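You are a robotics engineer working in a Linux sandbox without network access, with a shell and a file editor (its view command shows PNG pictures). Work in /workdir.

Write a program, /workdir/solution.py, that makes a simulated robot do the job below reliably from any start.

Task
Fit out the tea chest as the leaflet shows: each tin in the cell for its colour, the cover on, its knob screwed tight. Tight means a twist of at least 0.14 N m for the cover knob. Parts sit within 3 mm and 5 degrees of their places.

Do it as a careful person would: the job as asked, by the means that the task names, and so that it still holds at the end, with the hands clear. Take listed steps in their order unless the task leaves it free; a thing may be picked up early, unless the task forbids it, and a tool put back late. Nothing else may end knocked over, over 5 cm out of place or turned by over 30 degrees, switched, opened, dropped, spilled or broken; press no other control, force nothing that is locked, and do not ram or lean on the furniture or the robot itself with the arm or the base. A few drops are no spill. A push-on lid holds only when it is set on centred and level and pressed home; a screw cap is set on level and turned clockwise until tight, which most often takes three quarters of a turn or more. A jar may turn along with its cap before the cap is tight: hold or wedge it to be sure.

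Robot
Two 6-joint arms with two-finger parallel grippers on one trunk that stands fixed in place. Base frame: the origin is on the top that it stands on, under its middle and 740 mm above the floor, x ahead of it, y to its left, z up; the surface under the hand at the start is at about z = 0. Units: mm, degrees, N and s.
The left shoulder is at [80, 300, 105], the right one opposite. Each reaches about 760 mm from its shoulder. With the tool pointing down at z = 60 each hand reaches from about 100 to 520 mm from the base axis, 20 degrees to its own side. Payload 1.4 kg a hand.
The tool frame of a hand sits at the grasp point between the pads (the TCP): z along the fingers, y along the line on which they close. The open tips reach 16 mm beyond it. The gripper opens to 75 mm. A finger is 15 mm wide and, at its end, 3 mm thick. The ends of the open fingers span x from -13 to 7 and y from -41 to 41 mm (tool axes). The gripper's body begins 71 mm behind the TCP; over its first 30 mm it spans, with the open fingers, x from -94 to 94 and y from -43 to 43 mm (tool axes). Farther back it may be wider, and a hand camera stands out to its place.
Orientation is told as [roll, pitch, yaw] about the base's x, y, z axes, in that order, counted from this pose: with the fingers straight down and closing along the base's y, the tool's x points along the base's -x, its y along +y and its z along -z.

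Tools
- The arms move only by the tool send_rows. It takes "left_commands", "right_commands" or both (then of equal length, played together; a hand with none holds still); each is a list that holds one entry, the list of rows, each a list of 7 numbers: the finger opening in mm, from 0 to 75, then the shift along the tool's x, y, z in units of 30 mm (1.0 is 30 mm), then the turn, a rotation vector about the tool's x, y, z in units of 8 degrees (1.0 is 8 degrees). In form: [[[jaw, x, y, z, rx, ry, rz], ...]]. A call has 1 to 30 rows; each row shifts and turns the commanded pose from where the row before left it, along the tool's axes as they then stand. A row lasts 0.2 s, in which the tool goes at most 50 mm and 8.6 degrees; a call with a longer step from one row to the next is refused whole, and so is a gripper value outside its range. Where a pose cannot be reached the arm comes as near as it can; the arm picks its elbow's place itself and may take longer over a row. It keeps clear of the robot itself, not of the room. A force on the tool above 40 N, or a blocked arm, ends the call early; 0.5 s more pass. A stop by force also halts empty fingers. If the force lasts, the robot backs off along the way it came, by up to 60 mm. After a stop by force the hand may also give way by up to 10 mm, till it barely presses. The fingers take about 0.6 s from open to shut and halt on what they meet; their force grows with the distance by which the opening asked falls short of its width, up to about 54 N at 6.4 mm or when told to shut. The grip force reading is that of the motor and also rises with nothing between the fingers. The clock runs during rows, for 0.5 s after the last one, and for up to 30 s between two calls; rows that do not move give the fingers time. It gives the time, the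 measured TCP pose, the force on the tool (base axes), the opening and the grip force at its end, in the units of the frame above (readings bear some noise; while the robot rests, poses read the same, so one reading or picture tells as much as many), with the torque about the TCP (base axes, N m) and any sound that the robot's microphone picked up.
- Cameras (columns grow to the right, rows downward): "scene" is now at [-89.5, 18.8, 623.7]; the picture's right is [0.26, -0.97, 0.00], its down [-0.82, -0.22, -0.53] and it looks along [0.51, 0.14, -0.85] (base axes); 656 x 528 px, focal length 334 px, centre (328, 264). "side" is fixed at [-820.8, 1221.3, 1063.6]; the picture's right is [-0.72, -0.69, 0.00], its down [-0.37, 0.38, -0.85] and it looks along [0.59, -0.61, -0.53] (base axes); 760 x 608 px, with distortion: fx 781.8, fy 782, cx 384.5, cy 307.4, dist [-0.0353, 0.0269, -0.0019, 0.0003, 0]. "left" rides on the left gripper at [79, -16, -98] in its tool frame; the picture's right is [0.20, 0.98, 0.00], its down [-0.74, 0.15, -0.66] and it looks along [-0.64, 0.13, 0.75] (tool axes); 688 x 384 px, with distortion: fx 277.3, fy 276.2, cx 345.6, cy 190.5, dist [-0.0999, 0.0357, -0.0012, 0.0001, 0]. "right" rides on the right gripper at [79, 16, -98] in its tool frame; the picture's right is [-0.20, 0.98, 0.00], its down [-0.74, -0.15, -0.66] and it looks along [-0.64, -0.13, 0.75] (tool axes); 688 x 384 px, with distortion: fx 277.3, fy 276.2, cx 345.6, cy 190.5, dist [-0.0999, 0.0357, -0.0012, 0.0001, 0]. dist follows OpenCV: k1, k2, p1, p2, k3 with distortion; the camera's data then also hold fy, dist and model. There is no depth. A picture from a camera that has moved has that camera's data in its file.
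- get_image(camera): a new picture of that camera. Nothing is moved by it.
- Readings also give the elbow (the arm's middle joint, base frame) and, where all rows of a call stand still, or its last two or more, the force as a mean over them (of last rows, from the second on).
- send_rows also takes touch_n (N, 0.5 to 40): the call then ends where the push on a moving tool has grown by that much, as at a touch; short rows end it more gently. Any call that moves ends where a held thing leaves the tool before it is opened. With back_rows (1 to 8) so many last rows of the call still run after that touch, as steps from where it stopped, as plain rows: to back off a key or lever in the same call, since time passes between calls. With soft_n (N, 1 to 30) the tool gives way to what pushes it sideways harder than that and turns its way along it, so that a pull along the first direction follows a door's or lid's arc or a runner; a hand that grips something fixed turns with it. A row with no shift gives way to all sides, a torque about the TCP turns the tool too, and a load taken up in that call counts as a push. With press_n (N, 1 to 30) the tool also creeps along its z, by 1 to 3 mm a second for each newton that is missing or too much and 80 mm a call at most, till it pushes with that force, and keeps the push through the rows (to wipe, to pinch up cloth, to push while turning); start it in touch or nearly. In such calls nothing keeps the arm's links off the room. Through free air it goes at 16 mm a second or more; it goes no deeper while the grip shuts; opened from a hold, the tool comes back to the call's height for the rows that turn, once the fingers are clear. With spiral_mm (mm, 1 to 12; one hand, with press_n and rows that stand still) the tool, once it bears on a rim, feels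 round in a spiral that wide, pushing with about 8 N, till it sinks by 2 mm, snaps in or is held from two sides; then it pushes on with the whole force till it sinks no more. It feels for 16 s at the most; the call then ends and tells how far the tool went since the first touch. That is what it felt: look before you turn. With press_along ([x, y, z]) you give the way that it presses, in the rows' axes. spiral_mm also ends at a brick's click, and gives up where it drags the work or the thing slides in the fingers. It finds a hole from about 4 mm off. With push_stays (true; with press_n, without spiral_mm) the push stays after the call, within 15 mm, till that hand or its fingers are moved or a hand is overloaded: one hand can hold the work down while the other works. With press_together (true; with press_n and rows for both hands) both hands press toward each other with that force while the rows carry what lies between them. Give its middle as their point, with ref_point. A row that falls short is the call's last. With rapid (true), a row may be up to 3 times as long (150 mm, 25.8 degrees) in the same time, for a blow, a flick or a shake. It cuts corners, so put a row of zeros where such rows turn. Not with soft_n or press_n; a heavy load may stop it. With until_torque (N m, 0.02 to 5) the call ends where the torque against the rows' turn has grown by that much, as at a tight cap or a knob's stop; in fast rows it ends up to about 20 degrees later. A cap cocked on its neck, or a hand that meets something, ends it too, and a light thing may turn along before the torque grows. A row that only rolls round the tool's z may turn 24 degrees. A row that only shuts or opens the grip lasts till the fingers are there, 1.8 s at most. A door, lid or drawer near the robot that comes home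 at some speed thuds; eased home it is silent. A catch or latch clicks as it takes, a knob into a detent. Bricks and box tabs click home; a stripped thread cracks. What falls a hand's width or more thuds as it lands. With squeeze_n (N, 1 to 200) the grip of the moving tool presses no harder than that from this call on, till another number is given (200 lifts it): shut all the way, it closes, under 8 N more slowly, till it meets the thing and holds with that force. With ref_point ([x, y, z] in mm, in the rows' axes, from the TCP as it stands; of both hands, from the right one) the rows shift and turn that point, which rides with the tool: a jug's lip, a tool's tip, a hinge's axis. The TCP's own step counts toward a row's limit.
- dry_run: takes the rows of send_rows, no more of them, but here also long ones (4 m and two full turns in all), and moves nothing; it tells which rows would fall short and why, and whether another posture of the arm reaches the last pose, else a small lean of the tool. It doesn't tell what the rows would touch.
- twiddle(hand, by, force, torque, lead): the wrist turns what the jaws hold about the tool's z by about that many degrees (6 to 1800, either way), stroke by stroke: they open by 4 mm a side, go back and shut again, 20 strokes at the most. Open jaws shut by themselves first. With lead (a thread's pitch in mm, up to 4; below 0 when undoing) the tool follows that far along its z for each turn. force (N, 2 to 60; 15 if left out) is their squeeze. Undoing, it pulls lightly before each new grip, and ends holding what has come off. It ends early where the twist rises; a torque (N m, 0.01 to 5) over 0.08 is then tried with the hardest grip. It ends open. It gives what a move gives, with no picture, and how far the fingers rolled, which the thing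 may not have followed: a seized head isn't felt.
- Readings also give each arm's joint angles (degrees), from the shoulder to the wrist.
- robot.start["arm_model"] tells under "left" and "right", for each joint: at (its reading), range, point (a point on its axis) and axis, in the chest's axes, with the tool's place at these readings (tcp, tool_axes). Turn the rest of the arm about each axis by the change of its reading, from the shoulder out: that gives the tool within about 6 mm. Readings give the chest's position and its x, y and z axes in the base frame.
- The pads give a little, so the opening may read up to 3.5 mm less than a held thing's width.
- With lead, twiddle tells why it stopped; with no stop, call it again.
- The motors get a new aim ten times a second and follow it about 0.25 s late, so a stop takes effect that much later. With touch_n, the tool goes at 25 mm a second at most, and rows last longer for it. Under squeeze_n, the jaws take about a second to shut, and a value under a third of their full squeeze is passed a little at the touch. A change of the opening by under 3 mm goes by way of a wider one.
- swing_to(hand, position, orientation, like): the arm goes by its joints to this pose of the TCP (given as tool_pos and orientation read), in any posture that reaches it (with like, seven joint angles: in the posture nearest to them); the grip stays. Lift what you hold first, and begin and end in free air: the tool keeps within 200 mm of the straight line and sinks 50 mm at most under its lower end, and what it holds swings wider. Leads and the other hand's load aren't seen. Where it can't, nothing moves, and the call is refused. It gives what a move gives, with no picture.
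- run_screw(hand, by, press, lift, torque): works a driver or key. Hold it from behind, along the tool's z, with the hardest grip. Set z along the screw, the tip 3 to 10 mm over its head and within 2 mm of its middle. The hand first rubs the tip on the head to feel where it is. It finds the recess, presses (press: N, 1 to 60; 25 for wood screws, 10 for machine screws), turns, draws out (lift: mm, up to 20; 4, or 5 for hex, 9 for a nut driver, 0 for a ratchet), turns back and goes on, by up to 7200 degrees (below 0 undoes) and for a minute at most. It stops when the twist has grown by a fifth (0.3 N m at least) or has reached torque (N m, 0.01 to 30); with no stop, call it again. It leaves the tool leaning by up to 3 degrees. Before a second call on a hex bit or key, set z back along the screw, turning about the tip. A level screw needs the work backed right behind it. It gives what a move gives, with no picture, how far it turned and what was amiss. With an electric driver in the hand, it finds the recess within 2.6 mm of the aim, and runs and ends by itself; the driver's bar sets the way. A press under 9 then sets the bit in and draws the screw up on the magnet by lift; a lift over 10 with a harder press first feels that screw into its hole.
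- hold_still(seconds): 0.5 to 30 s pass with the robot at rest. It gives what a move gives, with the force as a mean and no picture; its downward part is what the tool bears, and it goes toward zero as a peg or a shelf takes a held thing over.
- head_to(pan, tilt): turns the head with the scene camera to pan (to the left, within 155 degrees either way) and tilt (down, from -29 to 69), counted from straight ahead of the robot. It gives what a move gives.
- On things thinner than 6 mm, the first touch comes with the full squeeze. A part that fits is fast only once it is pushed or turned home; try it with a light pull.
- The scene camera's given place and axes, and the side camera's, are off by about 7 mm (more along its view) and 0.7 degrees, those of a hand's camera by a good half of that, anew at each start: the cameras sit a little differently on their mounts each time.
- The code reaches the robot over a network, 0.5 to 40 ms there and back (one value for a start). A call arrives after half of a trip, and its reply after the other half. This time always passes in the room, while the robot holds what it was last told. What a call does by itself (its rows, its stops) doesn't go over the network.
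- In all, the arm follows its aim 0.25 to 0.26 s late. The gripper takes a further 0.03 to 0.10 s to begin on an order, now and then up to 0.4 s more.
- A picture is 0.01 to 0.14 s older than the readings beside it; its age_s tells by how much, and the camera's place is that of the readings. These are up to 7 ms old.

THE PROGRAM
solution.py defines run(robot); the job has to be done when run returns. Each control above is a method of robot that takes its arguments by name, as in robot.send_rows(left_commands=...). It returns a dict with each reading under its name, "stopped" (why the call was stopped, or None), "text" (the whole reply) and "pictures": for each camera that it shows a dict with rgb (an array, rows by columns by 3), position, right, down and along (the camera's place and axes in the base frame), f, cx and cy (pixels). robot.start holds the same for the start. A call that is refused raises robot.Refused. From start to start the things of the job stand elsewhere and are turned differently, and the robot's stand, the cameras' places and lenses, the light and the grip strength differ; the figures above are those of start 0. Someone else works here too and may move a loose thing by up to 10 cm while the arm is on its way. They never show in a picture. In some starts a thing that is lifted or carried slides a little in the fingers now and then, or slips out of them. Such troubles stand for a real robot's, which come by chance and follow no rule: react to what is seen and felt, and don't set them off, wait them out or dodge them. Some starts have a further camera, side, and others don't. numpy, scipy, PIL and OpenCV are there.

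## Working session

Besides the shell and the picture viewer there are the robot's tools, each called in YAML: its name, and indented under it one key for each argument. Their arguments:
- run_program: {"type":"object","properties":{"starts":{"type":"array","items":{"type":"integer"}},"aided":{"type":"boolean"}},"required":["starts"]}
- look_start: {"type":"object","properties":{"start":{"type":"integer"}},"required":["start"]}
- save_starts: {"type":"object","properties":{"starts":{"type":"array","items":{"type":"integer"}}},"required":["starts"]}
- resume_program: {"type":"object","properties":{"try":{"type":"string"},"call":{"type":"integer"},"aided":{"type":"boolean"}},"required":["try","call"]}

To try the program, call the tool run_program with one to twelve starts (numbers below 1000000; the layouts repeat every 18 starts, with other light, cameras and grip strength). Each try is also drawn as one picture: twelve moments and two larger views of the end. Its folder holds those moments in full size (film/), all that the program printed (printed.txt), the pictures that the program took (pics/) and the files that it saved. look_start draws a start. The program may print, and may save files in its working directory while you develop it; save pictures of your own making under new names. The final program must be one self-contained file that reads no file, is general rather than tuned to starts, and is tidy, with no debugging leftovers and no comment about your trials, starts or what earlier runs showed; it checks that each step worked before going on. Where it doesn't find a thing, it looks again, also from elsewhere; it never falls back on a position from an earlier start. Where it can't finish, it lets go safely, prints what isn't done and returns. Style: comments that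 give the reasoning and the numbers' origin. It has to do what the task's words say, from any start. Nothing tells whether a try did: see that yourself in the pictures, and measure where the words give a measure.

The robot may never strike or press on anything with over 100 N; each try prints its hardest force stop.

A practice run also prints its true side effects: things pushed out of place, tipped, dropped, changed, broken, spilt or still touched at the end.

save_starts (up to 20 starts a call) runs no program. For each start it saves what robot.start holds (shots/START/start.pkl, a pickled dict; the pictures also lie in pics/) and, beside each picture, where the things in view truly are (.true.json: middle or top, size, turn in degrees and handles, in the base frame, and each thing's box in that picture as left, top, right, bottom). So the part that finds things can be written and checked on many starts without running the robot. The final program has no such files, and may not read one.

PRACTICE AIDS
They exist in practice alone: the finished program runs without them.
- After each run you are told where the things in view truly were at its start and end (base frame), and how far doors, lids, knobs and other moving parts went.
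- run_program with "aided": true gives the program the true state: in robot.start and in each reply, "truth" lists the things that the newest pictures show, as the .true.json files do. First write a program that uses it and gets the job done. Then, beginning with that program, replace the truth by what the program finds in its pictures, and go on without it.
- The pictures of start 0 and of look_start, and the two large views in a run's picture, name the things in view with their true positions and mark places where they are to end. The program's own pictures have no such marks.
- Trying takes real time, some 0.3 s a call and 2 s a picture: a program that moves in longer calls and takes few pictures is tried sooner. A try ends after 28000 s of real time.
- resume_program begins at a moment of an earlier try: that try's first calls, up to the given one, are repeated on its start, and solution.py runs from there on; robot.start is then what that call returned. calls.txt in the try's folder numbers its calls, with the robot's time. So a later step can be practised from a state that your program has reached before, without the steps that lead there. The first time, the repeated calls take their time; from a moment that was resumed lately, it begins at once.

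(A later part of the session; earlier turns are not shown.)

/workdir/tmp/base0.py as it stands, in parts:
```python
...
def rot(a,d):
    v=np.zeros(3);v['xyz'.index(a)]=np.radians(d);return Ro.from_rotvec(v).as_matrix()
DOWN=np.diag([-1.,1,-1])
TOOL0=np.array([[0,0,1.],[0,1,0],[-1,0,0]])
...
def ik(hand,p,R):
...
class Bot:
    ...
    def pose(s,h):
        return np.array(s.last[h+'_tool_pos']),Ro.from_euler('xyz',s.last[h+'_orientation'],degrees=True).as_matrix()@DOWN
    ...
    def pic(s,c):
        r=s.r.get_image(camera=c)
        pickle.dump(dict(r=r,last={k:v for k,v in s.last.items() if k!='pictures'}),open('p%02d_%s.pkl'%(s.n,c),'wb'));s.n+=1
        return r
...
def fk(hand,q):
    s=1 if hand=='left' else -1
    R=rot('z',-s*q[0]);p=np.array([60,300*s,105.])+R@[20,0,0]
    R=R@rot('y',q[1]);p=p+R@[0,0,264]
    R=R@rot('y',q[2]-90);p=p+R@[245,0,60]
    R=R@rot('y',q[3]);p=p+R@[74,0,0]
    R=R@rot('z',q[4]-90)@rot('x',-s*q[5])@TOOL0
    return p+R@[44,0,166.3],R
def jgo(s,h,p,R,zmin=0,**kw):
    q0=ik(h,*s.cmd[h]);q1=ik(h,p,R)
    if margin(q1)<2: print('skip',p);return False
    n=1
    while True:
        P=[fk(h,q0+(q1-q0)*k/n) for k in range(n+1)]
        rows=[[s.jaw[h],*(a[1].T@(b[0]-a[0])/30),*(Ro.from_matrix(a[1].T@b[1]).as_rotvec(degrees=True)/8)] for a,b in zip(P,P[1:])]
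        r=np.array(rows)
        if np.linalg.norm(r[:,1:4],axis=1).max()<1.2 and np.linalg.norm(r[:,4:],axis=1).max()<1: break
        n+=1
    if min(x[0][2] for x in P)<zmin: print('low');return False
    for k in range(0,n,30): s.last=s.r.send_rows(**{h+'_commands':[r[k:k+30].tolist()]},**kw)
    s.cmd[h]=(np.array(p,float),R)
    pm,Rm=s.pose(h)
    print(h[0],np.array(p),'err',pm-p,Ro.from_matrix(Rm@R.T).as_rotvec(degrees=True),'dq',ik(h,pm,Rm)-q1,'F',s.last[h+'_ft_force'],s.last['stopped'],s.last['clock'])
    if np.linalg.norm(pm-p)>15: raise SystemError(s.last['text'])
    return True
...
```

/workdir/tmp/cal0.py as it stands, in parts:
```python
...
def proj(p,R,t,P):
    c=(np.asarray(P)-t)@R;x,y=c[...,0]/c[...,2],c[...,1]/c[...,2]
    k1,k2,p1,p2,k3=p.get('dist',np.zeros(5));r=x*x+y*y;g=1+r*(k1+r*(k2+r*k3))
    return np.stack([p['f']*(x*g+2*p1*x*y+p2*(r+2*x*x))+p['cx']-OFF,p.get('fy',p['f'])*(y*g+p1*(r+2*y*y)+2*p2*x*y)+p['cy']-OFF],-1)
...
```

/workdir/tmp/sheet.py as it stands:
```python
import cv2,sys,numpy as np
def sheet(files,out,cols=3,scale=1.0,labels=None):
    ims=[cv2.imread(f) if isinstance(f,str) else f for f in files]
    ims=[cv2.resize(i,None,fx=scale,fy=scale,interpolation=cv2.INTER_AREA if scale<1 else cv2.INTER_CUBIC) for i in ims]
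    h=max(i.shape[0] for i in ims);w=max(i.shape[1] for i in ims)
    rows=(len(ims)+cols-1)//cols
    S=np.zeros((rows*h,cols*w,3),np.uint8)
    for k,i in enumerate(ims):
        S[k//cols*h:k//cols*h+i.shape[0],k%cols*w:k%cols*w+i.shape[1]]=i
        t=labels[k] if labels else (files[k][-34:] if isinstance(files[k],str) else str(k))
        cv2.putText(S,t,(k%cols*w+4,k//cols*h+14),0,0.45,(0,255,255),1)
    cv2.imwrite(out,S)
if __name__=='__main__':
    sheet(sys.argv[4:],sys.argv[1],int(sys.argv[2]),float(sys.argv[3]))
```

```bash
cd /workdir; cat > tmp/cal1.py <<'E'
from cal0 import *
def chain(hand,q):
    s=1 if hand=='left' else -1
    P=[];A=[]
    R=rot('z',-s*q[0]);p=np.array([60,300*s,105.]);P.append(p);A.append([0,0,-s]);p=p+R@[20,0,0];P.append(p);A.append(R[:,1])
    R=R@rot('y',q[1]);p=p+R@[0,0,264];P.append(p);A.append(R[:,1])
    R=R@rot('y',q[2]-90);p=p+R@[245,0,60];P.append(p);A.append(R[:,1])
    R=R@rot('y',q[3]);p=p+R@[74,0,0];P.append(p);A.append(R[:,2])
    R=R@rot('z',q[4]-90);P.append(p);A.append(-s*R[:,0]);R=R@rot('x',-s*q[5])@TOOL0
    return np.array(P),np.array(A),p+R@[44,0,166.3],R
def grav(h,q):
    P,A,p,R=chain(h,q)
    com=[P[1],(P[1]+P[2])/2,(P[2]+P[3])/2,P[4],P[4]+R[:,2]*20,P[4]+R@[15,0,70]];m=[.1,1.4,1.,.45,.35,.7]
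    return np.array([sum(np.cross(com[k]-P[j],[0,0,-9.81e-3*m[k]])@A[j] for k in range(j,6)) for j in range(6)])
if __name__=='__main__':
 for run in sys.argv[1:]:
  D=pickle.load(open(run+'/cal.pk','rb'))
  for h in('left','right'):
    V=[d for d in D if d['h']==h and d['n']>=5]
    for d in V:
        L=d['last'];R=Ro.from_euler('xyz',L[h+'_orientation'],degrees=True).as_matrix()@DOWN;p=np.array(L[h+'_tool_pos']);d['q']=ik(h,p,R)
        c=d['p'];d['M']=(R.T@np.array([c['right'],c['down'],c['along']]).T,R.T@(c['position']-p));d['g']=grav(h,d['q'])
    MR=Ro.from_matrix([d['M'][0] for d in V]).mean().as_matrix();Mt=np.mean([d['M'][1] for d in V],0)
    print(run,h,Mt,np.std([d['M'][1] for d in V],0))
    def res(x):
        o=[]
        for d in V:
            p,R=fk(h,d['q']+x[:6]+x[18:24]*d['g']+x[24:30]*np.tanh(d['g']/.03))
            Rc=R@Ro.from_rotvec(x[6:9],degrees=True).as_matrix()@MR;tc=p+R@(Mt+x[9:12])
            B=Ro.from_rotvec(x[12:15],degrees=True).as_matrix();C=np.array([338,15,16.])
            Rc=B@Rc;tc=B@(tc-C)+C+x[15:18]
            Rm,tm=d['cam'];o.append(np.r_[Ro.from_matrix(Rm@Rc.T).as_rotvec(degrees=True)*2,Rc@Rm.T@(C-tm)+tc-C])
        return np.array(o)
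    for name,idx in(('mount',[6,7,8,9,10,11,17]),('mount+base',list(range(6,18))),('joints+mount',list(range(12))+[17]),('+base',list(range(18))),('j+m+flex',list(range(12))+[17,19,20,21,22]),('j+m+play',list(range(12))+[17,27,28,29]),('j+m+flex+play',list(range(12))+[17,19,20,21,22,23,27,28,29])):
        def full(y): x=np.zeros(30);x[idx]=y;return x
        sg=np.array([3]*6+[.4]*3+[3]*3+[1]*3+[5]*3+[1]*12)[idx]
        r=least_squares(lambda y:np.r_[res(full(y)).ravel(),.2*y/sg],np.zeros(len(idx)))
        print('  ',name,res(full(r.x)).std(0),r.x if 'j' in name else '')
E
cd tmp; python3 cal1.py ../runs/003_start4 ../runs/003_start7
```

```text
../runs/003_start4 left [ 78.69 -16.12 -98.81] [0.5  0.34 0.22]
   mount [1.43 1.58 0.94 3.11 3.28 3.24] 
   mount+base [0.59 0.63 0.51 1.41 1.2  2.94] 
   joints+mount [0.7  0.41 0.4  0.76 0.72 1.74] [ 1.84 -1.35  1.95 -3.38  1.85  2.35  0.56 -0.58 -0.01  1.64 -1.04 -7.54 -7.91]
   +base [0.19 0.26 0.32 0.72 0.53 0.36] 
   j+m+flex [0.9  0.51 0.38 0.68 0.68 0.95] [ 1.76 -3.58  0.46 -3.29  1.77  2.3   0.48 -0.44 -0.    0.55 -1.05 -4.67 -6.55  0.23  0.34  0.04  0.55]
   j+m+play [0.73 0.42 0.4  0.83 0.68 1.63] [ 1.81 -1.37  2.74 -4.22  1.84  2.35  0.6  -0.47 -0.    1.68 -1.22 -7.42 -4.26 -0.08  0.13  0.04]
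   j+m+flex+play [0.88 0.52 0.38 0.69 0.68 0.94] [ 1.77 -3.49  0.75 -3.4   1.81  2.32  0.49 -0.45 -0.    0.68 -1.1  -5.13 -6.52  0.22  0.3   0.13 -0.01  0.41 -0.03  0.13 -0.  ]
../runs/003_start4 right [ 78.62  16.52 -97.43] [0.27 0.29 0.22]
   mount [1.48 1.   0.45 2.6  2.33 1.22] 
   mount+base [0.35 0.49 0.31 1.58 1.4  1.13] 
   joints+mount [0.48 0.3  0.3  1.1  1.19 0.9 ] [-0.38  1.21 -0.72  1.16 -0.47 -4.75  0.43 -0.02 -0.   -1.95 -2.46  5.27  2.54]
   +base [0.31 0.2  0.31 0.75 0.73 0.45] 
   j+m+flex [0.4  0.3  0.32 0.72 0.78 0.41] [-0.47  2.14 -0.79  0.83 -0.29 -4.79  0.75  0.3  -0.04 -2.48 -1.55  8.06  8.29 -0.08  0.03  1.35  1.12]
   j+m+play [0.39 0.32 0.31 0.8  0.71 0.84] [-0.44  1.27 -0.11  0.43 -0.38 -4.77  0.55  0.15 -0.02 -2.2  -2.12  6.34  7.21  0.27  0.13 -0.13]
   j+m+flex+play [0.4  0.32 0.32 0.67 0.66 0.46] [-0.48  2.28 -0.03  0.5  -0.32 -4.8   0.73  0.37 -0.04 -2.22 -1.56  7.28  8.91 -0.1  -0.06  0.97  0.53  0.14  0.12  0.24 -0.06]
../runs/003_start7 left [ 78.76 -16.1  -99.02] [0.57 0.32 0.21]
   mount [0.7  0.8  0.7  1.59 0.99 2.14] 
   mount+base [0.42 0.62 0.66 1.53 0.93 2.24] 
   joints+mount [0.36 0.44 0.46 1.03 0.73 1.08] [-0.5  -0.44  0.74 -0.58 -1.12  2.6  -0.42  0.19 -0.02 -3.7  -0.32 -2.46 -5.47]
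   +base [0.27 0.43 0.4  0.94 0.82 0.41] 
   j+m+flex [0.47 0.39 0.44 0.95 0.71 0.64] [-0.57 -2.1  -0.53 -0.52 -1.18  2.56 -0.45  0.41 -0.01 -4.37 -0.34  0.76 -3.21  0.17  0.27  0.59  1.09]
   j+m+play [0.35 0.39 0.42 1.06 0.67 1.08] [-0.51 -0.44  0.85 -0.72 -1.12  2.65 -0.38  0.31 -0.02 -3.68 -0.25 -1.88 -4.06  0.05  0.14  0.14]
   j+m+flex+play [0.45 0.4  0.43 0.94 0.7  0.62] [-0.55 -1.99 -0.16 -0.56 -1.15  2.6  -0.43  0.41 -0.01 -4.23 -0.36  0.26 -3.51  0.16  0.19  0.7   0.41  0.65 -0.03  0.16  0.03]
../runs/003_start7 right [ 78.58  16.48 -97.36] [0.29 0.24 0.2 ]
   mount [0.76 0.58 0.39 1.29 1.67 0.73] 
   mount+base [0.33 0.24 0.36 0.85 0.95 0.33] 
   joints+mount [0.46 0.45 0.39 0.8  0.79 0.69] [-0.18 -0.09  0.66 -0.24 -0.41  1.12 -0.12  0.49  0.03 -6.41 -1.18  0.69 -3.07]
   +base [0.34 0.17 0.37 0.74 0.74 0.48] 
   j+m+flex [0.36 0.45 0.4  0.72 0.75 0.6 ] [-0.15 -0.18  2.96 -0.54 -0.42  1.14 -0.07  0.62  0.03 -6.56 -1.04  2.19 -0.44  0.01 -0.41  0.99  0.54]
   j+m+play [0.38 0.5  0.4  0.69 0.63 0.7 ] [-0.2  -0.08  1.12 -0.8  -0.4   1.09 -0.05  0.72  0.02 -6.43 -1.    1.26  0.13  0.14  0.23 -0.04]
   j+m+flex+play [0.35 0.46 0.39 0.67 0.64 0.65] [-0.16 -0.01  3.84 -0.83 -0.45  1.13 -0.08  0.71  0.03 -6.23 -1.08  1.32 -0.1  -0.01 -0.55  0.73 -0.1  -0.28  0.1   0.27 -0.04]
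```

```bash
cd /workdir; cat > tmp/cal2.py <<'E'
from cal1 import *
for run in sys.argv[1:]:
  D=pickle.load(open(run+'/cal.pk','rb'))
  for h in('left','right'):
    fs=sorted(glob.glob(run+'/p*_%s.pkl'%h));Q={}
    qp=ik(h,[300,330*(1 if h=='left' else -1),200],rot('y',-20)@DOWN)
    for f in fs:
        L=pickle.load(open(f,'rb'))['last'];q=ik(h,L[h+'_tool_pos'],Ro.from_euler('xyz',L[h+'_orientation'],degrees=True).as_matrix()@DOWN);Q[f[-13:]]=q-qp;qp=q
    V=[d for d in D if d['h']==h and d['n']>=5]
    for d in V:
        L=d['last'];R=Ro.from_euler('xyz',L[h+'_orientation'],degrees=True).as_matrix()@DOWN;p=np.array(L[h+'_tool_pos']);d['q']=ik(h,p,R);d['R']=R;d['dp']=d['p']['position']-p
        c=d['p'];d['M']=(R.T@np.array([c['right'],c['down'],c['along']]).T,R.T@(c['position']-p));d['g']=grav(h,d['q']);d['dir']=np.tanh(Q[d['f'][-13:]]/1.)
    MR=Ro.from_matrix([d['M'][0] for d in V]).mean().as_matrix();Mt=np.mean([d['M'][1] for d in V],0)
    A=np.vstack([np.c_[d['R'],np.eye(3)] for d in V]);bb=np.hstack([d['dp'] for d in V]);s=np.linalg.lstsq(A,bb,rcond=None)[0]
    print(run,h,'mount,world',s,(A@s-bb).std(),'rot sd',np.std([Ro.from_matrix(d['M'][0]@MR.T).as_rotvec(degrees=True) for d in V],0))
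    C=np.array([338,15,16.])
    def cams(x,d):
            p,R=fk(h,d['q']+x[:6]+x[18:24]*d['g']+x[24:30]*d['dir']+x[30:36]*(d['q']-V[0]['q'])/90)
            Rc=R@Ro.from_rotvec(x[6:9],degrees=True).as_matrix()@MR;tc=p+R@(Mt+x[9:12])
            B=Ro.from_rotvec(x[12:15],degrees=True).as_matrix()
            return B@Rc,B@(tc-C)+C+x[15:18]
    def res(x):
        o=[]
        for d in V:
            Rc,tc=cams(x,d)
            Rm,tm=d['cam'];o.append(np.r_[Ro.from_matrix(Rm@Rc.T).as_rotvec(degrees=True)*3,Rc@Rm.T@(C-tm)+tc-C])
        return np.array(o)
    J=list(range(12))+[17];F=[19,20,21,22,23];B=list(range(24,30))
    for name,idx in(('flex',J+F),('back',J+B),('flex+back',J+F+B),('base+back',J+B+[12,13,14,15,16]),('tilt+back',J+B+[12,13]),('xy+back',J+B+[15,16]),('scale',J+F+B+list(range(30,36))),('all',J+F+B+[12,13,14,15,16])):
        def full(y): x=np.zeros(36);x[idx]=y;return x
        sg=np.array([3]*6+[.4]*3+[3]*3+[1]*3+[5]*3+[1]*18)[idx]
        r=least_squares(lambda y:np.r_[res(full(y)).ravel(),.3*y/sg],np.zeros(len(idx)))
        print('  ',name,res(full(r.x)).std(0))
    x=full(r.x);print('    off',x[:6],'mount',x[6:12],'base',x[12:18],'\n    flex',x[18:24],'back',x[24:30])
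E
cd tmp; python3 cal2.py ../runs/003_start4 ../runs/003_start7
```

```text
../runs/003_start4 left mount,world [ 78.58 -16.16 -97.88   0.37   0.47   0.87] 0.24205684548170525 rot sd [0.06 0.03 0.07]
   flex [1.22 0.77 0.63 0.73 0.84 1.33]
   back [1.09 0.69 0.45 0.57 0.73 1.98]
   flex+back [1.25 0.75 0.4  0.45 0.75 1.36]
   base+back [0.28 0.28 0.23 0.36 0.27 0.29]
   tilt+back [0.63 0.72 0.27 0.5  0.38 1.01]
   xy+back [0.43 0.37 0.33 0.66 0.4  0.75]
   scale [1.01 0.68 0.45 0.69 0.63 1.17]
   all [0.24 0.24 0.21 0.32 0.2  0.24]
    off [ 1.01  0.31 -0.79 -3.11  1.19  1.13] mount [ 0.33 -0.18  0.03 -0.09 -1.31 -0.39] base [ 0.26 -1.07  0.72 -7.29  2.98  3.82] 
    flex [ 0.    0.05  0.2   0.32  0.78 -1.05] back [-0.15 -0.01  0.01 -0.04 -0.05 -0.03]
../runs/003_start4 right mount,world [ 78.76  16.32 -98.07  -0.09  -0.09  -0.73] 0.2149871539308773 rot sd [0.05 0.07 0.07]
   flex [0.5  0.42 0.48 0.75 0.8  0.51]
   back [0.48 0.49 0.26 0.72 0.76 0.71]
   flex+back [0.44 0.46 0.24 0.51 0.53 0.47]
   base+back [0.34 0.33 0.2  0.51 0.47 0.3 ]
   tilt+back [0.41 0.56 0.29 0.71 0.72 0.51]
   xy+back [0.39 0.39 0.25 0.52 0.47 0.47]
   scale [0.36 0.42 0.3  0.46 0.55 0.33]
   all [0.27 0.29 0.2  0.41 0.43 0.16]
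    off [-0.28  0.01  0.06  1.66 -0.22 -4.13] mount [ 0.57  0.04  0.01 -1.66 -2.52  2.04] base [ 0.21 -0.72  0.47  6.82  5.25  0.59] 
    flex [ 0.    0.06  0.04  0.68  1.27 -1.04] back [-0.14 -0.04 -0.01 -0.04 -0.07 -0.06]
../runs/003_start7 left mount,world [ 78.67 -16.27 -98.1    0.32   0.71   0.81] 0.1792369223845799 rot sd [0.05 0.04 0.04]
   flex [0.63 0.59 0.67 0.96 0.75 0.82]
   back [0.57 0.63 0.36 0.67 0.48 1.24]
   flex+back [0.66 0.54 0.34 0.59 0.54 0.85]
   base+back [0.4  0.43 0.26 0.48 0.54 0.31]
   tilt+back [0.51 0.52 0.26 0.53 0.44 0.72]
   xy+back [0.55 0.44 0.35 0.84 0.51 0.7 ]
   scale [0.6  0.48 0.47 0.47 0.5  0.73]
   all [0.31 0.39 0.24 0.4  0.4  0.21]
    off [-0.69  0.08 -1.63 -0.24 -1.53  2.46] mount [-0.35  0.46 -0.03 -4.42  0.3   1.41] base [ 0.5  -0.62  0.02 -3.05  3.43 -1.43] 
    flex [ 0.    0.05  0.21  0.51  0.7  -1.25] back [-0.17 -0.07 -0.04 -0.1  -0.08 -0.11]
../runs/003_start7 right mount,world [ 78.6   16.32 -97.99   0.07  -0.2   -0.67] 0.18688280063604717 rot sd [0.04 0.03 0.03]
   flex [0.47 0.53 0.59 0.73 0.78 0.81]
   back [0.43 0.5  0.38 0.45 0.56 0.86]
   flex+back [0.4  0.47 0.32 0.42 0.52 0.78]
   base+back [0.34 0.29 0.22 0.44 0.53 0.34]
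   tilt+back [0.38 0.39 0.23 0.43 0.54 0.36]
   xy+back [0.42 0.51 0.37 0.48 0.59 0.8 ]
   scale [0.37 0.4  0.32 0.38 0.48 0.72]
   all [0.26 0.26 0.23 0.35 0.46 0.23]
    off [-0.16  0.43  1.39 -0.33 -0.12  1.47] mount [-0.16  0.21  0.08 -4.59 -2.04  0.98] base [ 0.18 -1.29  0.28  2.11  0.96  4.13] 
    flex [ 0.    0.05 -0.12  0.75  1.1  -0.5 ] back [-0.14 -0.08 -0.06 -0.05 -0.06 -0.1 ]
```

```bash
cd /workdir; cat > tmp/cal3.py <<'E'
from cal1 import *
for run in sys.argv[1:]:
  D=pickle.load(open(run+'/cal.pk','rb'))
  for h in('left','right'):
    V=[d for d in D if d['h']==h and d['n']>=5];C=np.array([338,15,16.])
    def r1(g,x,d):
        p=dict(d['p']);p['f']+=g[0];p['fy']+=g[0]+g[1];p['cx']+=g[2];p['cy']+=g[3];p['dist']=np.array(p['dist'])+[g[4]/100,0,0,0,0]
        B,U,e,n=d['obs'];R,t=d['cam']
        return ((proj(p,Ro.from_rotvec(x[:3],degrees=True).as_matrix()@R,t+x[3:],(B-C)*[1+g[5]/56,1,1]+C+U*(16+g[6]))-e)*n).sum(1)
    g=np.zeros(7);X=np.zeros((len(V),6))
    for it in range(6):
        H=np.zeros((7+6*len(V),)*2);b=np.zeros(len(H));rs=[]
        for i,d in enumerate(V):
            r=r1(g,X[i],d);w=1/(1+(r/.3)**2);rs+=list(r)
            J=np.array([(r1(g+e*1e-3,X[i],d)-r)*1e3 for e in np.eye(7)]+[(r1(g,X[i]+e*1e-3,d)-r)*1e3 for e in np.eye(6)]).T
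            ix=np.r_[0:7,7+6*i:13+6*i];H[np.ix_(ix,ix)]+=J.T@(J*w[:,None]);b[ix]+=J.T@(w*r)
        s=-np.linalg.solve(H,b);g+=s[:7];X+=s[7:].reshape(-1,6)
        if it==0:print(np.median(np.abs(rs)),end=' ')
    print(run,h,g,'+-',np.sqrt(np.diag(np.linalg.inv(H))[:7])*.1,np.median(np.abs(rs)))
E
cd tmp; python3 cal3.py ../runs/003_start4 ../runs/003_start7
```

```text
0.13827733490749278 ../runs/003_start4 left [ 1.74 -0.26 -0.15  1.26 -0.16 -0.04 -0.12] +- [0.29 0.11 0.1  0.38 0.03 0.01 0.  ] 0.06336543084602497
0.08003274433438784 ../runs/003_start4 right [ 1.99 -0.13 -0.13  1.43 -0.29 -0.03 -0.05] +- [0.31 0.06 0.15 0.37 0.04 0.01 0.  ] 0.0639604240921694
0.08800749573499628 ../runs/003_start7 left [ 3.07 -0.33 -0.19  2.27 -0.22 -0.05 -0.04] +- [0.27 0.09 0.1  0.36 0.03 0.01 0.  ] 0.07194472840643026
0.1968247369933903 ../runs/003_start7 right [ 1.14 -0.27  0.14  1.64 -0.27 -0.06 -0.17] +- [0.3  0.06 0.16 0.37 0.05 0.01 0.  ] 0.06275975938998482
```

```bash
cd /workdir; cat > tmp/ba.py <<'E'
from cal1 import *
from scipy.sparse import lil_matrix,csr_matrix,diags
from scipy.sparse.linalg import spsolve
run=sys.argv[1];D=pickle.load(open(run+'/cal.pk','rb'));C=np.array([338,15,16.])
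sift=cv2.SIFT_create(contrastThreshold=.02,enable_precise_upscale=True)
for d in D:
    k,de=sift.detectAndCompute(cv2.cvtColor(d['p']['rgb'],cv2.COLOR_RGB2GRAY),None)
    s=[i for i,a in enumerate(k) if a.size<9];d['uv']=np.array([k[i].pt for i in s]);d['de']=de[s];r=ray(d['p'],d['cam'][0],d['uv']);d['ray']=r/np.linalg.norm(r,axis=1)[:,None]
par={}
def find(a):
    while par.setdefault(a,a)!=a:a=par[a]
    return a
bf=cv2.BFMatcher()
for i,j in itertools.combinations(range(len(D)),2):
    b=D[j]['cam'][1]-D[i]['cam'][1]
    for m,n in bf.knnMatch(D[i]['de'],D[j]['de'],k=2):
        if m.distance<.65*n.distance:
            a,c=D[i]['ray'][m.queryIdx],D[j]['ray'][m.trainIdx];x=np.cross(a,c)
            if abs(x@b)/np.linalg.norm(x)<2 and np.hypot(*(D[i]['uv'][m.queryIdx]-D[j]['uv'][m.trainIdx]))>4: par[find((i,m.queryIdx))]=find((j,m.trainIdx))
T={}
for a in list(par):T.setdefault(find(a),[]).append(a)
PT=[];O=[]
for t in T.values():
    if len(t)<3 or len({a for a,_ in t})<len(t):continue
    A=[np.eye(3)-np.outer(D[i]['ray'][k],D[i]['ray'][k]) for i,k in t];X=np.linalg.solve(sum(A),sum(a@D[i]['cam'][1] for a,(i,k) in zip(A,t)))
    if max(np.hypot(*(proj(D[i]['p'],*D[i]['cam'],X)-D[i]['uv'][k])) for i,k in t)<3 and np.linalg.norm(X-C)<900:
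        O+=[(i,len(PT),*D[i]['uv'][k]) for i,k in t];PT.append(X)
PT=np.array(PT);O=np.array(O);print(len(PT),len(O))
G=np.zeros((2,7));X=np.zeros((len(D),6));FREE=float(sys.argv[2])
def cam(d,x): return Ro.from_rotvec(x[:3],degrees=True).as_matrix()@d['cam'][0],d['cam'][1]+x[3:]
def r1(g,x,d,P,uv):
    p=dict(d['p']);p['f']+=g[0];p['fy']+=g[0]+g[1];p['cx']+=g[2];p['cy']+=g[3];p['dist']=np.array(p['dist'])+[g[4]/100,0,0,0,0]
    B,U,e,n=d['obs'];c=cam(d,x)
    return np.r_[(proj(p,*c,P)-uv).ravel(),((proj(p,*c,B+U*(16+g[6]))-e)*n).sum(1)+g[5]]
N=14+6*len(D)+3*len(PT)
for it in range(12):
    H=np.zeros((N,N));b=np.zeros(N);rs=[]
    for i,d in enumerate(D):
        o=O[O[:,0]==i];k=o[:,1].astype(int);P=PT[k];uv=o[:,2:];hh=int(d['h']=='right');g=G[hh]
        r=r1(g,X[i],d,P,uv);w=1/(1+(r/.3)**2);rs+=list(r[:2*len(k)])
        J=np.array([(r1(g+e*1e-3,X[i],d,P,uv)-r)*1e3 for e in np.eye(7)]+[(r1(g,X[i]+e*1e-3,d,P,uv)-r)*1e3 for e in np.eye(6)]).T
        Jp=np.zeros((len(r),3*len(k)))
        for a in range(3):
            dr=(r1(g,X[i],d,P+np.eye(3)[a]*1e-3,uv)-r)*1e3;rr=np.arange(2*len(k));Jp[rr,rr//2*3+a]=dr[rr]
        J=np.c_[J,Jp];ix=np.r_[7*hh:7*hh+7,14+6*i:20+6*i,(14+6*len(D)+3*k[:,None]+np.arange(3)).ravel()]
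        H[np.ix_(ix,ix)]+=J.T@(J*w[:,None]);b[ix]+=J.T@(w*r)
    for a in [0,1,2,3,4,7,8,9,10,11]:H[a,a]+=0 if FREE else 1e9
    s=-np.linalg.solve(H+1e-6*np.eye(N),b);G+=s[:14].reshape(2,7);X+=s[14:14+6*len(D)].reshape(-1,6);PT+=s[14+6*len(D):].reshape(-1,3)
print(G,np.median(np.abs(rs)),X.mean(0),X.std(0))
if not FREE:
    for d,x in zip(D,X):d['cam']=cam(d,x)
    pickle.dump(D,open(run+'/cal.pk','wb'));np.save(run+'/pts.npy',PT)
E
cd tmp; for r in 4 7; do python3 ba.py ../runs/003_start$r 1;  python3 ba.py ../runs/003_start$r 0; done;  python3 cal2.py ../runs/003_start4 ../runs/003_start7 | grep -v -e scale -e ' flex \[[01]\.[0-9]' -e '  back'
```

```text
653 3112
[[-0.26 -0.06 -0.03 -0.01 -0.02  0.36 -0.42]
 [-0.14 -0.03  0.04 -0.01 -0.05  0.35 -0.33]] 0.10047912011502547 [-0.01 -0.13 -0.01 -0.4   0.04 -0.64] [0.1  0.25 0.04 0.84 0.37 0.69]
653 3112
[[-0.   -0.   -0.   -0.    0.    0.36 -0.42]
 [ 0.   -0.    0.   -0.   -0.    0.36 -0.34]] 0.09956219542868894 [-0.01 -0.13 -0.01 -0.43  0.04 -0.49] [0.11 0.25 0.04 0.88 0.42 0.68]
591 2656
[[ 0.08 -0.01  0.01  0.   -0.    0.54 -0.5 ]
 [-0.06 -0.11 -0.07  0.43 -0.01  0.17 -0.31]] 0.10024909237230872 [-0.01 -0.13 -0.   -0.47  0.14 -0.42] [0.13 0.24 0.04 0.85 0.43 0.67]
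591 2656
[[ 0.   -0.    0.   -0.    0.    0.55 -0.5 ]
 [-0.   -0.   -0.    0.   -0.    0.17 -0.31]] 0.099658445265284 [-0.03 -0.13 -0.01 -0.43  0.11 -0.47] [0.11 0.24 0.04 0.85 0.44 0.67]
../runs/003_start4 left mount,world [ 78.58 -16.16 -97.88   0.37   0.47   0.87] 0.24205684548170525 rot sd [0.06 0.03 0.07]
   flex+back [1.21 0.69 0.37 0.44 0.73 1.29]
   base+back [0.27 0.27 0.21 0.36 0.28 0.25]
   tilt+back [0.57 0.71 0.3  0.5  0.38 0.98]
   xy+back [0.41 0.36 0.31 0.64 0.4  0.69]
   all [0.25 0.25 0.19 0.32 0.21 0.2 ]
    off [ 1.03  0.18 -0.64 -3.05  1.19  1.19] mount [ 0.3  -0.31  0.03  0.17 -1.36 -0.87] base [ 0.2  -1.06  0.68 -6.82  2.73  2.65] 
    flex [ 0.    0.05  0.18  0.24  0.56 -0.14] back [-0.15 -0.    0.01 -0.04 -0.04 -0.02]
../runs/003_start4 right mount,world [ 78.76  16.32 -98.07  -0.09  -0.09  -0.73] 0.2149871539308773 rot sd [0.05 0.07 0.07]
   flex+back [0.49 0.35 0.24 0.51 0.55 0.53]
   base+back [0.29 0.2  0.18 0.49 0.47 0.29]
   tilt+back [0.46 0.51 0.27 0.7  0.75 0.57]
   xy+back [0.36 0.28 0.26 0.51 0.48 0.5 ]
   all [0.21 0.15 0.19 0.4  0.43 0.18]
    off [-0.26  0.1   0.02  1.72 -0.21 -4.03] mount [ 0.61 -0.1   0.01 -1.29 -2.43  1.79] base [ 0.32 -0.92  0.52  7.38  5.67  1.02] 
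    flex [ 0.    0.06  0.06  0.6   1.17 -0.53] back [-0.14 -0.05 -0.01 -0.03 -0.08 -0.07]
../runs/003_start7 left mount,world [ 78.67 -16.27 -98.1    0.32   0.71   0.81] 0.1792369223845799 rot sd [0.05 0.04 0.04]
   flex+back [0.54 0.39 0.29 0.58 0.56 0.85]
   base+back [0.3  0.29 0.22 0.46 0.51 0.3 ]
   tilt+back [0.45 0.37 0.24 0.52 0.43 0.66]
   xy+back [0.46 0.35 0.3  0.81 0.5  0.73]
   all [0.23 0.23 0.2  0.39 0.4  0.21]
    off [-0.6   0.21 -0.75 -0.19 -1.53  2.69] mount [-0.31  0.31 -0.05 -4.09  0.48  0.81] base [ 0.33 -0.85 -0.15 -2.05  3.25 -1.68] 
    flex [ 0.    0.05  0.05  0.56  0.51 -0.39] back [-0.17 -0.06 -0.04 -0.1  -0.07 -0.12]
../runs/003_start7 right mount,world [ 78.6   16.32 -97.99   0.07  -0.2   -0.67] 0.18688280063604717 rot sd [0.04 0.03 0.03]
   flex+back [0.42 0.46 0.33 0.42 0.53 0.8 ]
   base+back [0.34 0.24 0.22 0.43 0.53 0.31]
   tilt+back [0.38 0.36 0.23 0.42 0.54 0.32]
   xy+back [0.44 0.52 0.37 0.47 0.59 0.81]
   all [0.26 0.2  0.24 0.35 0.46 0.21]
    off [-0.16  0.47  1.32 -0.35 -0.1   1.49] mount [-0.16  0.13  0.08 -4.47 -2.04  0.93] base [ 0.18 -1.33  0.29  2.04  0.82  3.81] 
    flex [ 0.    0.04 -0.11  0.7   0.9  -0.37] back [-0.14 -0.08 -0.06 -0.04 -0.07 -0.11]
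```

```bash
cd /workdir; sed -i "s/^    print(h\[0\],np.array(p),'err'/    if 0: print(h[0],np.array(p),'err'/" tmp/base0.py; cat >> tmp/base0.py <<'E'
def qrows(s,h,Q,**kw):
    P=[s.cmd[h]]+[fk(h,q) for q in Q]
    rows=[[s.jaw[h],*(a[1].T@(b[0]-a[0])/30),*(Ro.from_matrix(a[1].T@b[1]).as_rotvec(degrees=True)/8)] for a,b in zip(P,P[1:])]
    s.last=s.r.send_rows(**{h+'_commands':[np.array(rows).tolist()]},**kw);s.cmd[h]=P[-1]
    return ik(h,*s.pose(h))
Bot.qrows=qrows
E
cat tmp/base0.py > solution.py; cat >> solution.py <<'E'
def run(robot):
    b=Bot(robot);h='left';L=[];t0=time.time()
    b.jgo('right',[300,-330,200],rot('y',-20)@DOWN)
    b.jgo(h,[338,15,110],DOWN);q0=ik(h,*b.cmd[h])
    def rec(tag,c): L.append((tag,c,ik(h,*b.pose(h))-q0,b.last[h+'_ft_force'],b.last['clock']))
    for k in list(range(1,11))+list(range(9,-11,-1))+list(range(-9,11)):
        b.qrows(h,[q0+.2*k]);rec('st',.2*k)
    for t in (1,2,5):
        b.last=robot.hold_still(seconds=t);rec('hold',2)
    dl=np.array([.3,.9,1.1,.6,.6,.6])
    for per in (1,2):
      for s in (3,-3):
        b.qrows(h,[q0+s*np.array([1,1,-1,1,1,1])]*2)
        n=16 if per==1 else 14
        b.qrows(h,[q0+dl*a*(-1)**i for i,a in enumerate(np.linspace(2.,.4,n)) for _ in range(per)]+[q0]);rec('dith%d'%per,s)
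    pickle.dump(L,open('L.pkl','wb'));print('time',time.time()-t0,b.last['clock']);t0=time.time()
    for j in (75,48,20,0):
        b.jaw[h]=j;b.qrows(h,[q0]);b.pic(h);print(b.last['left_gripper_width'],b.last['left_gripper_force'])
    print('time',time.time()-t0)
    b.jaw[h]=75
    # the right hand looks at the left one
    b.jgo(h,[338,70,95],DOWN)
    b.jgo('right',[338,-110,125],rot('z',90)@rot('y',-28)@DOWN);b.pic('right')
    for yaw in (-45,-90,-140,60):
        b.jgo(h,[338,70,95],rot('z',yaw)@DOWN);b.pic('right')
    b.jaw[h]=0;b.jgo(h,[338,70,95],rot('z',-90)@DOWN);b.pic('right');b.jaw[h]=75
    b.jgo(h,[338,70,135],DOWN)
    b.jgo('right',[300,-330,200],rot('y',-20)@DOWN)
    for p,R in (([400,120,135],rot('z',40)@DOWN),([400,220,135],rot('z',-10)@DOWN),([420,230,135],rot('z',20)@rot('y',-15)@DOWN),([435,307,135],rot('y',-10)@DOWN),([300,220,120],rot('z',0)@DOWN),([250,190,90],rot('z',10)@DOWN),([230,315,85],rot('y',-15)@DOWN),([300,150,110],DOWN),([440,15,100],rot('y',-10)@DOWN),([450,15,85],rot('y',-15)@DOWN)):
        if b.jgo(h,p,R): b.pic(h)
    h='right'
    for p,R in (([200,-60,130],rot('z',150)@DOWN),([170,-80,110],rot('z',100)@DOWN)):
        if b.jgo(h,p,R,zmin=105): b.pic(h)
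    print(robot.dry_run(left_commands=[[[75,0,-20,0,0,0,0]]]))
E
```

```text
(no output)
```

run_program:
  starts: [4]

```text
start 4: the program crashed; ended at 51 s after 57 calls; force stops 0; side effects: none; picture: runs/004_start4/film.png
truly, at the start (base frame, mm): long divider middle [478.0, 15.0, 27.0], turned -90.0 degrees; short divider middle [248.0, 315.0, 27.0], turned -90.0 degrees; short divider middle [293.0, 315.0, 27.0], turned -90.0 degrees; short divider middle [338.0, 315.0, 27.0], turned -90.0 degrees; breakfast tea tin middle [252.0, -454.0, 35.0], turned 116.0 degrees; ginger tea tin middle [248.0, -205.0, 43.0], turned -147.0 degrees; lemon tea tin middle [262.0, -359.0, 43.0], turned -37.0 degrees; mint tea tin middle [73.0, -116.0, 35.0], turned -175.0 degrees; jasmine tea tin middle [174.0, -160.0, 35.0], turned -28.0 degrees; earl grey tea tin middle [491.0, -151.0, 43.0], turned 75.0 degrees; berry tea tin middle [466.0, -349.0, 43.0], turned 16.0 degrees; assam tea tin middle [353.0, -267.0, 43.0], turned -106.0 degrees; chest cover middle [443.0, 307.0, 56.0], turned -90.0 degrees; cover knob middle [159.0, -116.0, 16.0], turned 15.0 degrees; prep board middle [363.0, 15.0, 11.0], turned -90.0 degrees; tea chest middle [338.0, 15.0, 33.0], turned -90.0 degrees
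truly, at the end (base frame, mm): long divider middle [478.0, 15.0, 27.0], turned -90.0 degrees; short divider middle [248.0, 315.0, 27.0], turned -90.0 degrees; short divider middle [293.0, 315.0, 27.0], turned -90.0 degrees; short divider middle [338.0, 315.0, 27.0], turned -90.0 degrees; breakfast tea tin middle [252.0, -454.0, 35.0], turned 116.0 degrees; ginger tea tin middle [248.0, -205.0, 43.0], turned -147.0 degrees; lemon tea tin middle [262.0, -359.0, 43.0], turned -37.0 degrees; mint tea tin middle [73.0, -116.0, 35.0], turned -175.0 degrees; jasmine tea tin middle [174.0, -160.0, 35.0], turned -28.0 degrees; earl grey tea tin middle [491.0, -151.0, 43.0], turned 75.0 degrees; berry tea tin middle [466.0, -349.0, 43.0], turned 16.0 degrees; assam tea tin middle [353.0, -267.0, 43.0], turned -106.0 degrees; chest cover middle [443.0, 307.0, 56.0], turned -90.0 degrees; cover knob middle [159.0, -116.0, 16.0], turned 15.0 degrees; tea chest middle [338.0, 15.0, 33.0], turned -90.0 degrees; prep board middle [363.0, 15.0, 11.0], turned -90.0 degrees
Traceback (most recent call last):
  File "solution.py", line 102, in run
    b.qrows(h,[q0+dl*a*(-1)**i for i,a in enumerate(np.linspace(2.,.4,n)) for _ in range(per)]+[q0]);rec('dith%d'%per,s)
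    ~~~~~~~^^^^^^^^^^^^^^^^^^^^^^^^^^^^^^^^^^^^^^^^^^^^^^^^^^^^^^^^^^^^^^^^^^^^^^^^^^^^^^^^^^^^^^^^^
  File "solution.py", line 85, in qrows
    s.last=s.r.send_rows(**{h+'_commands':[np.array(rows).tolist()]},**kw);s.cmd[h]=P[-1]
           ~~~~~~~~~~~~~^^^^^^^^^^^^^^^^^^^^^^^^^^^^^^^^^^^^^^^^^^^^^^^^^^
Refused: row 2 steps farther than a row can; nothing moved
```

```bash
cd /workdir; python3 -c "
import pickle,numpy as np
np.set_printoptions(precision=2,suppress=True,linewidth=170)
L=pickle.load(open('runs/004_start4/L.pkl','rb'))
for l in L[8:34]+L[48:]: print(l[0],'%.1f'%l[1],l[2],l[3],l[4])
"; python3 -c "import matplotlib; print(matplotlib.__version__)"
```

```text
Traceback (most recent call last):
  File "<string>", line 4, in <module>
    L=pickle.load(open('runs/004_start4/L.pkl','rb'))
                  ~~~~^^^^^^^^^^^^^^^^^^^^^^^^^^^^^^
FileNotFoundError: [Errno 2] No such file or directory: 'runs/004_start4/L.pkl'
Traceback (most recent call last):
  File "<string>", line 1, in <module>
    import matplotlib; print(matplotlib.__version__)
    ^^^^^^^^^^^^^^^^^
ModuleNotFoundError: No module named 'matplotlib'
```

```bash
cd /workdir; sed -i 's/dl=np.array(\[.3,.9,1.1,.6,.6,.6\])/dl=np.array([.3,.9,-1.1,.6,.6,.6])/' solution.py
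```

```text
(no output)
```

run_program:
  starts: [4]
  aided: true

```text
start 4: the program ran to its end; ended at 124 s after 107 calls; force stops 0; side effects: none; picture: runs/005_start4/film.png
truly, at the start (base frame, mm): long divider middle [478.0, 15.0, 27.0], turned -90.0 degrees; short divider middle [248.0, 315.0, 27.0], turned -90.0 degrees; short divider middle [293.0, 315.0, 27.0], turned -90.0 degrees; short divider middle [338.0, 315.0, 27.0], turned -90.0 degrees; breakfast tea tin middle [252.0, -454.0, 35.0], turned 116.0 degrees; ginger tea tin middle [248.0, -205.0, 43.0], turned -147.0 degrees; lemon tea tin middle [262.0, -359.0, 43.0], turned -37.0 degrees; mint tea tin middle [73.0, -116.0, 35.0], turned -175.0 degrees; jasmine tea tin middle [174.0, -160.0, 35.0], turned -28.0 degrees; earl grey tea tin middle [491.0, -151.0, 43.0], turned 75.0 degrees; berry tea tin middle [466.0, -349.0, 43.0], turned 16.0 degrees; assam tea tin middle [353.0, -267.0, 43.0], turned -106.0 degrees; chest cover middle [443.0, 307.0, 56.0], turned -90.0 degrees; cover knob middle [159.0, -116.0, 16.0], turned 15.0 degrees; prep board middle [363.0, 15.0, 11.0], turned -90.0 degrees; tea chest middle [338.0, 15.0, 33.0], turned -90.0 degrees
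truly, at the end (base frame, mm): long divider middle [478.0, 15.0, 27.0], turned -90.0 degrees; short divider middle [248.0, 315.0, 27.0], turned -90.0 degrees; short divider middle [293.0, 315.0, 27.0], turned -90.0 degrees; short divider middle [338.0, 315.0, 27.0], turned -90.0 degrees; breakfast tea tin middle [252.0, -454.0, 35.0], turned 116.0 degrees; ginger tea tin middle [248.0, -205.0, 43.0], turned -147.0 degrees; lemon tea tin middle [262.0, -359.0, 43.0], turned -37.0 degrees; mint tea tin middle [73.0, -116.0, 35.0], turned -175.0 degrees; jasmine tea tin middle [174.0, -160.0, 35.0], turned -28.0 degrees; earl grey tea tin middle [491.0, -151.0, 43.0], turned 75.0 degrees; berry tea tin middle [466.0, -349.0, 43.0], turned 16.0 degrees; assam tea tin middle [353.0, -267.0, 43.0], turned -106.0 degrees; chest cover middle [443.0, 307.0, 56.0], turned -90.0 degrees; cover knob middle [159.0, -116.0, 16.0], turned 15.0 degrees; prep board middle [363.0, 15.0, 11.0], turned -90.0 degrees; tea chest middle [338.0, 15.0, 33.0], turned -90.0 degrees
0.0 degrees; no clear posture reaches the last pose from here)', 'left hand would fall short': 'row 1 (row 1: joint 4 at its end (1 is at the shoulder); short by 569.0 mm and 0.0 degrees; no clear posture reaches the last pose from here)', 'truth': [{'name': 'long divider', 'centre': [478.0, 15.0, 27.0], 'size': [227.0, 4.0, 38.0], 'yaw': -90.0, 'tilt': 0, 'foot_top_z': [8.0, 46.0]}, {'name': 'short divider', 'centre': [248.0, 315.0, 27.0], 'size': [115.0, 4.0, 38.0], 'yaw': -90.0, 'tilt': 0, 'foot_top_z': [8.0, 46.0]}, {'name': 'short divider', 'centre': [293.0, 315.0, 27.0], 'size': [115.0, 4.0, 38.0], 'yaw': -90.0, 'tilt': 0, 'foot_top_z': [8.0, 46.0]}, {'name': 'short divider', 'centre': [338.0, 315.0, 27.0], 'size':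 [115.0, 4.0, 38.0], 'yaw': -90.0, 'tilt': 0, 'foot_top_z': [8.0, 46.0]}, {'name': 'breakfast tea tin', 'centre': [252.0, -454.0, 35.0], 'size': [48.0, 48.0, 70.0], 'yaw': 116.0, 'tilt': 0, 'foot_top_z': [0.0, 70.0]}, {'name': 'ginger tea tin', 'centre': [248.0, -205.0, 43.0], 'size': [48.0, 48.0, 70.0], 'yaw': -147.0, 'tilt': 0, 'foot_top_z': [8.0, 78.0]}, {'name': 'lemon tea tin', 'centre': [262.0, -359.0, 43.0], 'size': [48.0, 48.0, 70.0], 'yaw': -37.0, 'tilt': 0, 'foot_top_z': [8.0, 78.0]}, {'name': 'mint tea tin', 'centre': [73.0, -116.0, 35.0], 'size': [48.0, 48.0, 70.0], 'yaw': -175.0, 'tilt': 0, 'foot_top_z': [0.0, 70.0]}, {'name': 'jasmine tea tin', 'centre': [174.0, -160.0, 35.0], 'size': [48.0, 48.0, 70.0], 'yaw': -28.0, 'tilt': 0, 'foot_top_z': [0.0, 70.0]}, {'name': 'earl grey tea tin', 'centre': [491.0, -151.0, 43.0], 'size': [48.0, 48.0, 70.0], 'yaw': 75.0, 'tilt': 0, 'foot_top_z': [8.0, 78.0]}, {'name': 'berry tea tin', 'centre': [466.0, -349.0, 43.0], 'size': [48.0, 48.0, 70.0], 'yaw': 16.0, 'tilt': 0, 'foot_top_z': [8.0, 78.0]}, {'name': 'assam tea tin', 'centre': [353.0, -267.0, 43.0], 'size': [48.0, 48.0, 70.0], 'yaw': -106.0, 'tilt': 0, 'foot_top_z': [8.0, 78.0]}, {'name': 'chest cover', 'centre': [443.0, 307.0, 56.0], 'size': [247.0, 135.0, 95.0], 'yaw': -90.0, 'tilt': 0, 'foot_top_z': [8.0, 103.0]}, {'name': 'cover knob', 'centre': [159.0, -116.0, 16.0], 'size': [30.0, 30.0, 32.0], 'yaw': 15.0, 'tilt': 0, 'foot_top_z': [0.0, 32.0]}, {'name': 'prep board', 'centre': [363.0, 15.0, 11.0], 'size': [860.0, 320.0, 22.0], 'yaw': -90.0, 'tilt': 0, 'foot_top_z': [0.0, 22.0]}, {'name': 'tea chest', 'centre': [338.0, 15.0, 33.0], 'size': [256.0, 144.0, 50.0], 'yaw': -90.0, 'tilt': 0, 'foot_top_z': [8.0, 58.0]}], 'pictures': {}}
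```

```bash
cd /workdir; python3 -c "
import pickle,numpy as np
np.set_printoptions(precision=2,suppress=True,linewidth=170)
L=pickle.load(open('runs/005_start4/L.pkl','rb'))
for l in L[7:30]+L[48:]: print(l[0],'%.1f'%l[1],l[2],l[3],l[4])
"
```

```text
st 1.6 [1.4  1.1  1.13 1.4  1.41 1.3 ] [0.5, 1.2, 0.3] 9.6
st 1.8 [1.63 1.39 1.12 1.54 1.55 1.62] [2.1, -1.8, 0.8] 10.4
st 2.0 [1.78 1.36 1.57 1.61 1.63 1.66] [1.2, -0.6, 1.0] 11.1
st 1.8 [1.69 1.44 1.51 1.8  1.57 1.66] [0.1, 0.3, 0.6] 11.9
st 1.6 [1.67 1.4  1.65 1.57 1.56 1.74] [-0.4, -0.6, 0.8] 12.7
st 1.4 [1.53 1.44 1.58 1.61 1.42 1.7 ] [-1.4, 1.7, -0.8] 13.4
st 1.2 [1.46 1.45 1.45 1.51 1.34 1.73] [2.0, -1.8, 0.2] 14.2
st 1.0 [1.21 1.53 0.77 1.55 1.2  1.49] [-2.7, 2.6, -1.1] 14.9
st 0.8 [0.98 1.45 0.61 1.36 1.06 1.07] [0.0, 0.6, -0.2] 15.6
st 0.6 [0.81 1.42 0.39 0.83 0.97 0.9 ] [-0.6, -1.4, -0.7] 16.4
st 0.4 [0.66 1.35 0.31 0.79 0.61 0.75] [1.6, -0.5, -0.9] 17.2
st 0.2 [0.48 1.23 0.32 0.76 0.47 0.66] [0.0, -0.8, -1.5] 17.9
st 0.0 [ 0.4   1.21 -0.61  0.94  0.5   0.6 ] [-1.9, 1.3, -1.6] 18.7
st -0.2 [ 0.04  1.01 -0.57  0.6   0.27  0.24] [1.9, -1.6, -0.8] 19.6
st -0.4 [-0.14  0.62 -0.59  0.11  0.01 -0.24] [0.7, -0.8, 0.1] 20.3
st -0.6 [-0.32  0.68 -0.72  0.19 -0.13 -0.32] [0.3, 0.5, -0.6] 21.1
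st -0.8 [-0.57  0.3  -0.6  -0.32 -0.4  -0.47] [-1.2, -1.7, -0.8] 21.8
st -1.0 [-0.68 -0.29 -0.57 -0.8  -0.68 -0.48] [1.0, -1.3, -0.6] 22.6
st -1.2 [-0.99 -0.37 -1.41 -0.92 -0.85 -1.1 ] [3.5, -3.7, 1.9] 23.5
st -1.4 [-1.12 -0.37 -1.56 -0.9  -1.01 -1.13] [1.4, -2.0, -0.2] 24.2
st -1.6 [-1.35 -0.37 -1.98 -0.81 -1.26 -1.26] [-0.6, 1.8, -1.0] 25.0
st -1.8 [-1.39 -0.64 -1.86 -1.15 -1.36 -1.2 ] [0.2, -1.0, -0.2] 25.7
st -2.0 [-1.7  -0.86 -2.07 -1.26 -1.58 -1.61] [1.7, -2.1, 0.2] 26.5
st 1.8 [1.54 1.08 1.58 1.4  1.41 1.53] [0.4, 0.0, 1.5] 40.7
st 2.0 [1.75 1.46 1.58 1.73 1.55 1.82] [-0.4, 2.1, 0.7] 41.5
hold 2.0 [1.73 1.39 1.68 1.62 1.48 1.8 ] [0.3, 0.8, 0.3] 43.0
hold 2.0 [1.79 1.48 1.58 1.7  1.56 1.76] [-1.0, 0.2, 0.7] 45.5
hold 2.0 [1.82 1.41 1.77 1.58 1.56 1.79] [0.2, 0.4, 0.8] 51.1
dith1 3.0 [ 0.07  0.22 -0.15  0.35  0.03 -0.23] [-1.0, 0.8, -1.8] 55.9
dith1 -3.0 [-0.05  0.26 -0.05  0.07  0.02  0.05] [0.3, 1.1, -0.7] 60.8
dith2 3.0 [-0.14  0.11  0.02  0.16  0.02 -0.14] [1.0, -0.3, -0.6] 68.2
dith2 -3.0 [ 0.02 -0.03  0.2  -0.03  0.01 -0.08] [-0.3, 1.2, -0.5] 75.5
```

```bash
cd /workdir/runs/005_start4; head -c 300 printed.txt; python3 -c "
import sys;sys.path.insert(0,'/workdir/tmp')
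from sheet import *
import glob
fs=sorted(glob.glob('pics/*.png'))[4:]
print(len(fs))
sheet([cv2.imread(f)[::-1,::-1].copy() for f in [fs[1],fs[3]]+fs[4:11]],'/workdir/tmp/a.png',3,1)
sheet([cv2.imread(f)[::-1,::-1].copy() for f in fs[11:]],'/workdir/tmp/b.png',3,1)"
```

```text
time 50.26680612564087 75.5
75.0 0.1
48.1 0.1
19.9 0.1
0.0 40.0
time 5.215864896774292
skip [400, 120, 135]
skip [440, 15, 100]
{'stopped': None, 'text': 'left hand would fall short: row 1 (row 1: joint 4 at its end (1 is at the shoulder); short by 569.0 mm and 0.0 degrees; no clear posture reaches 20
```

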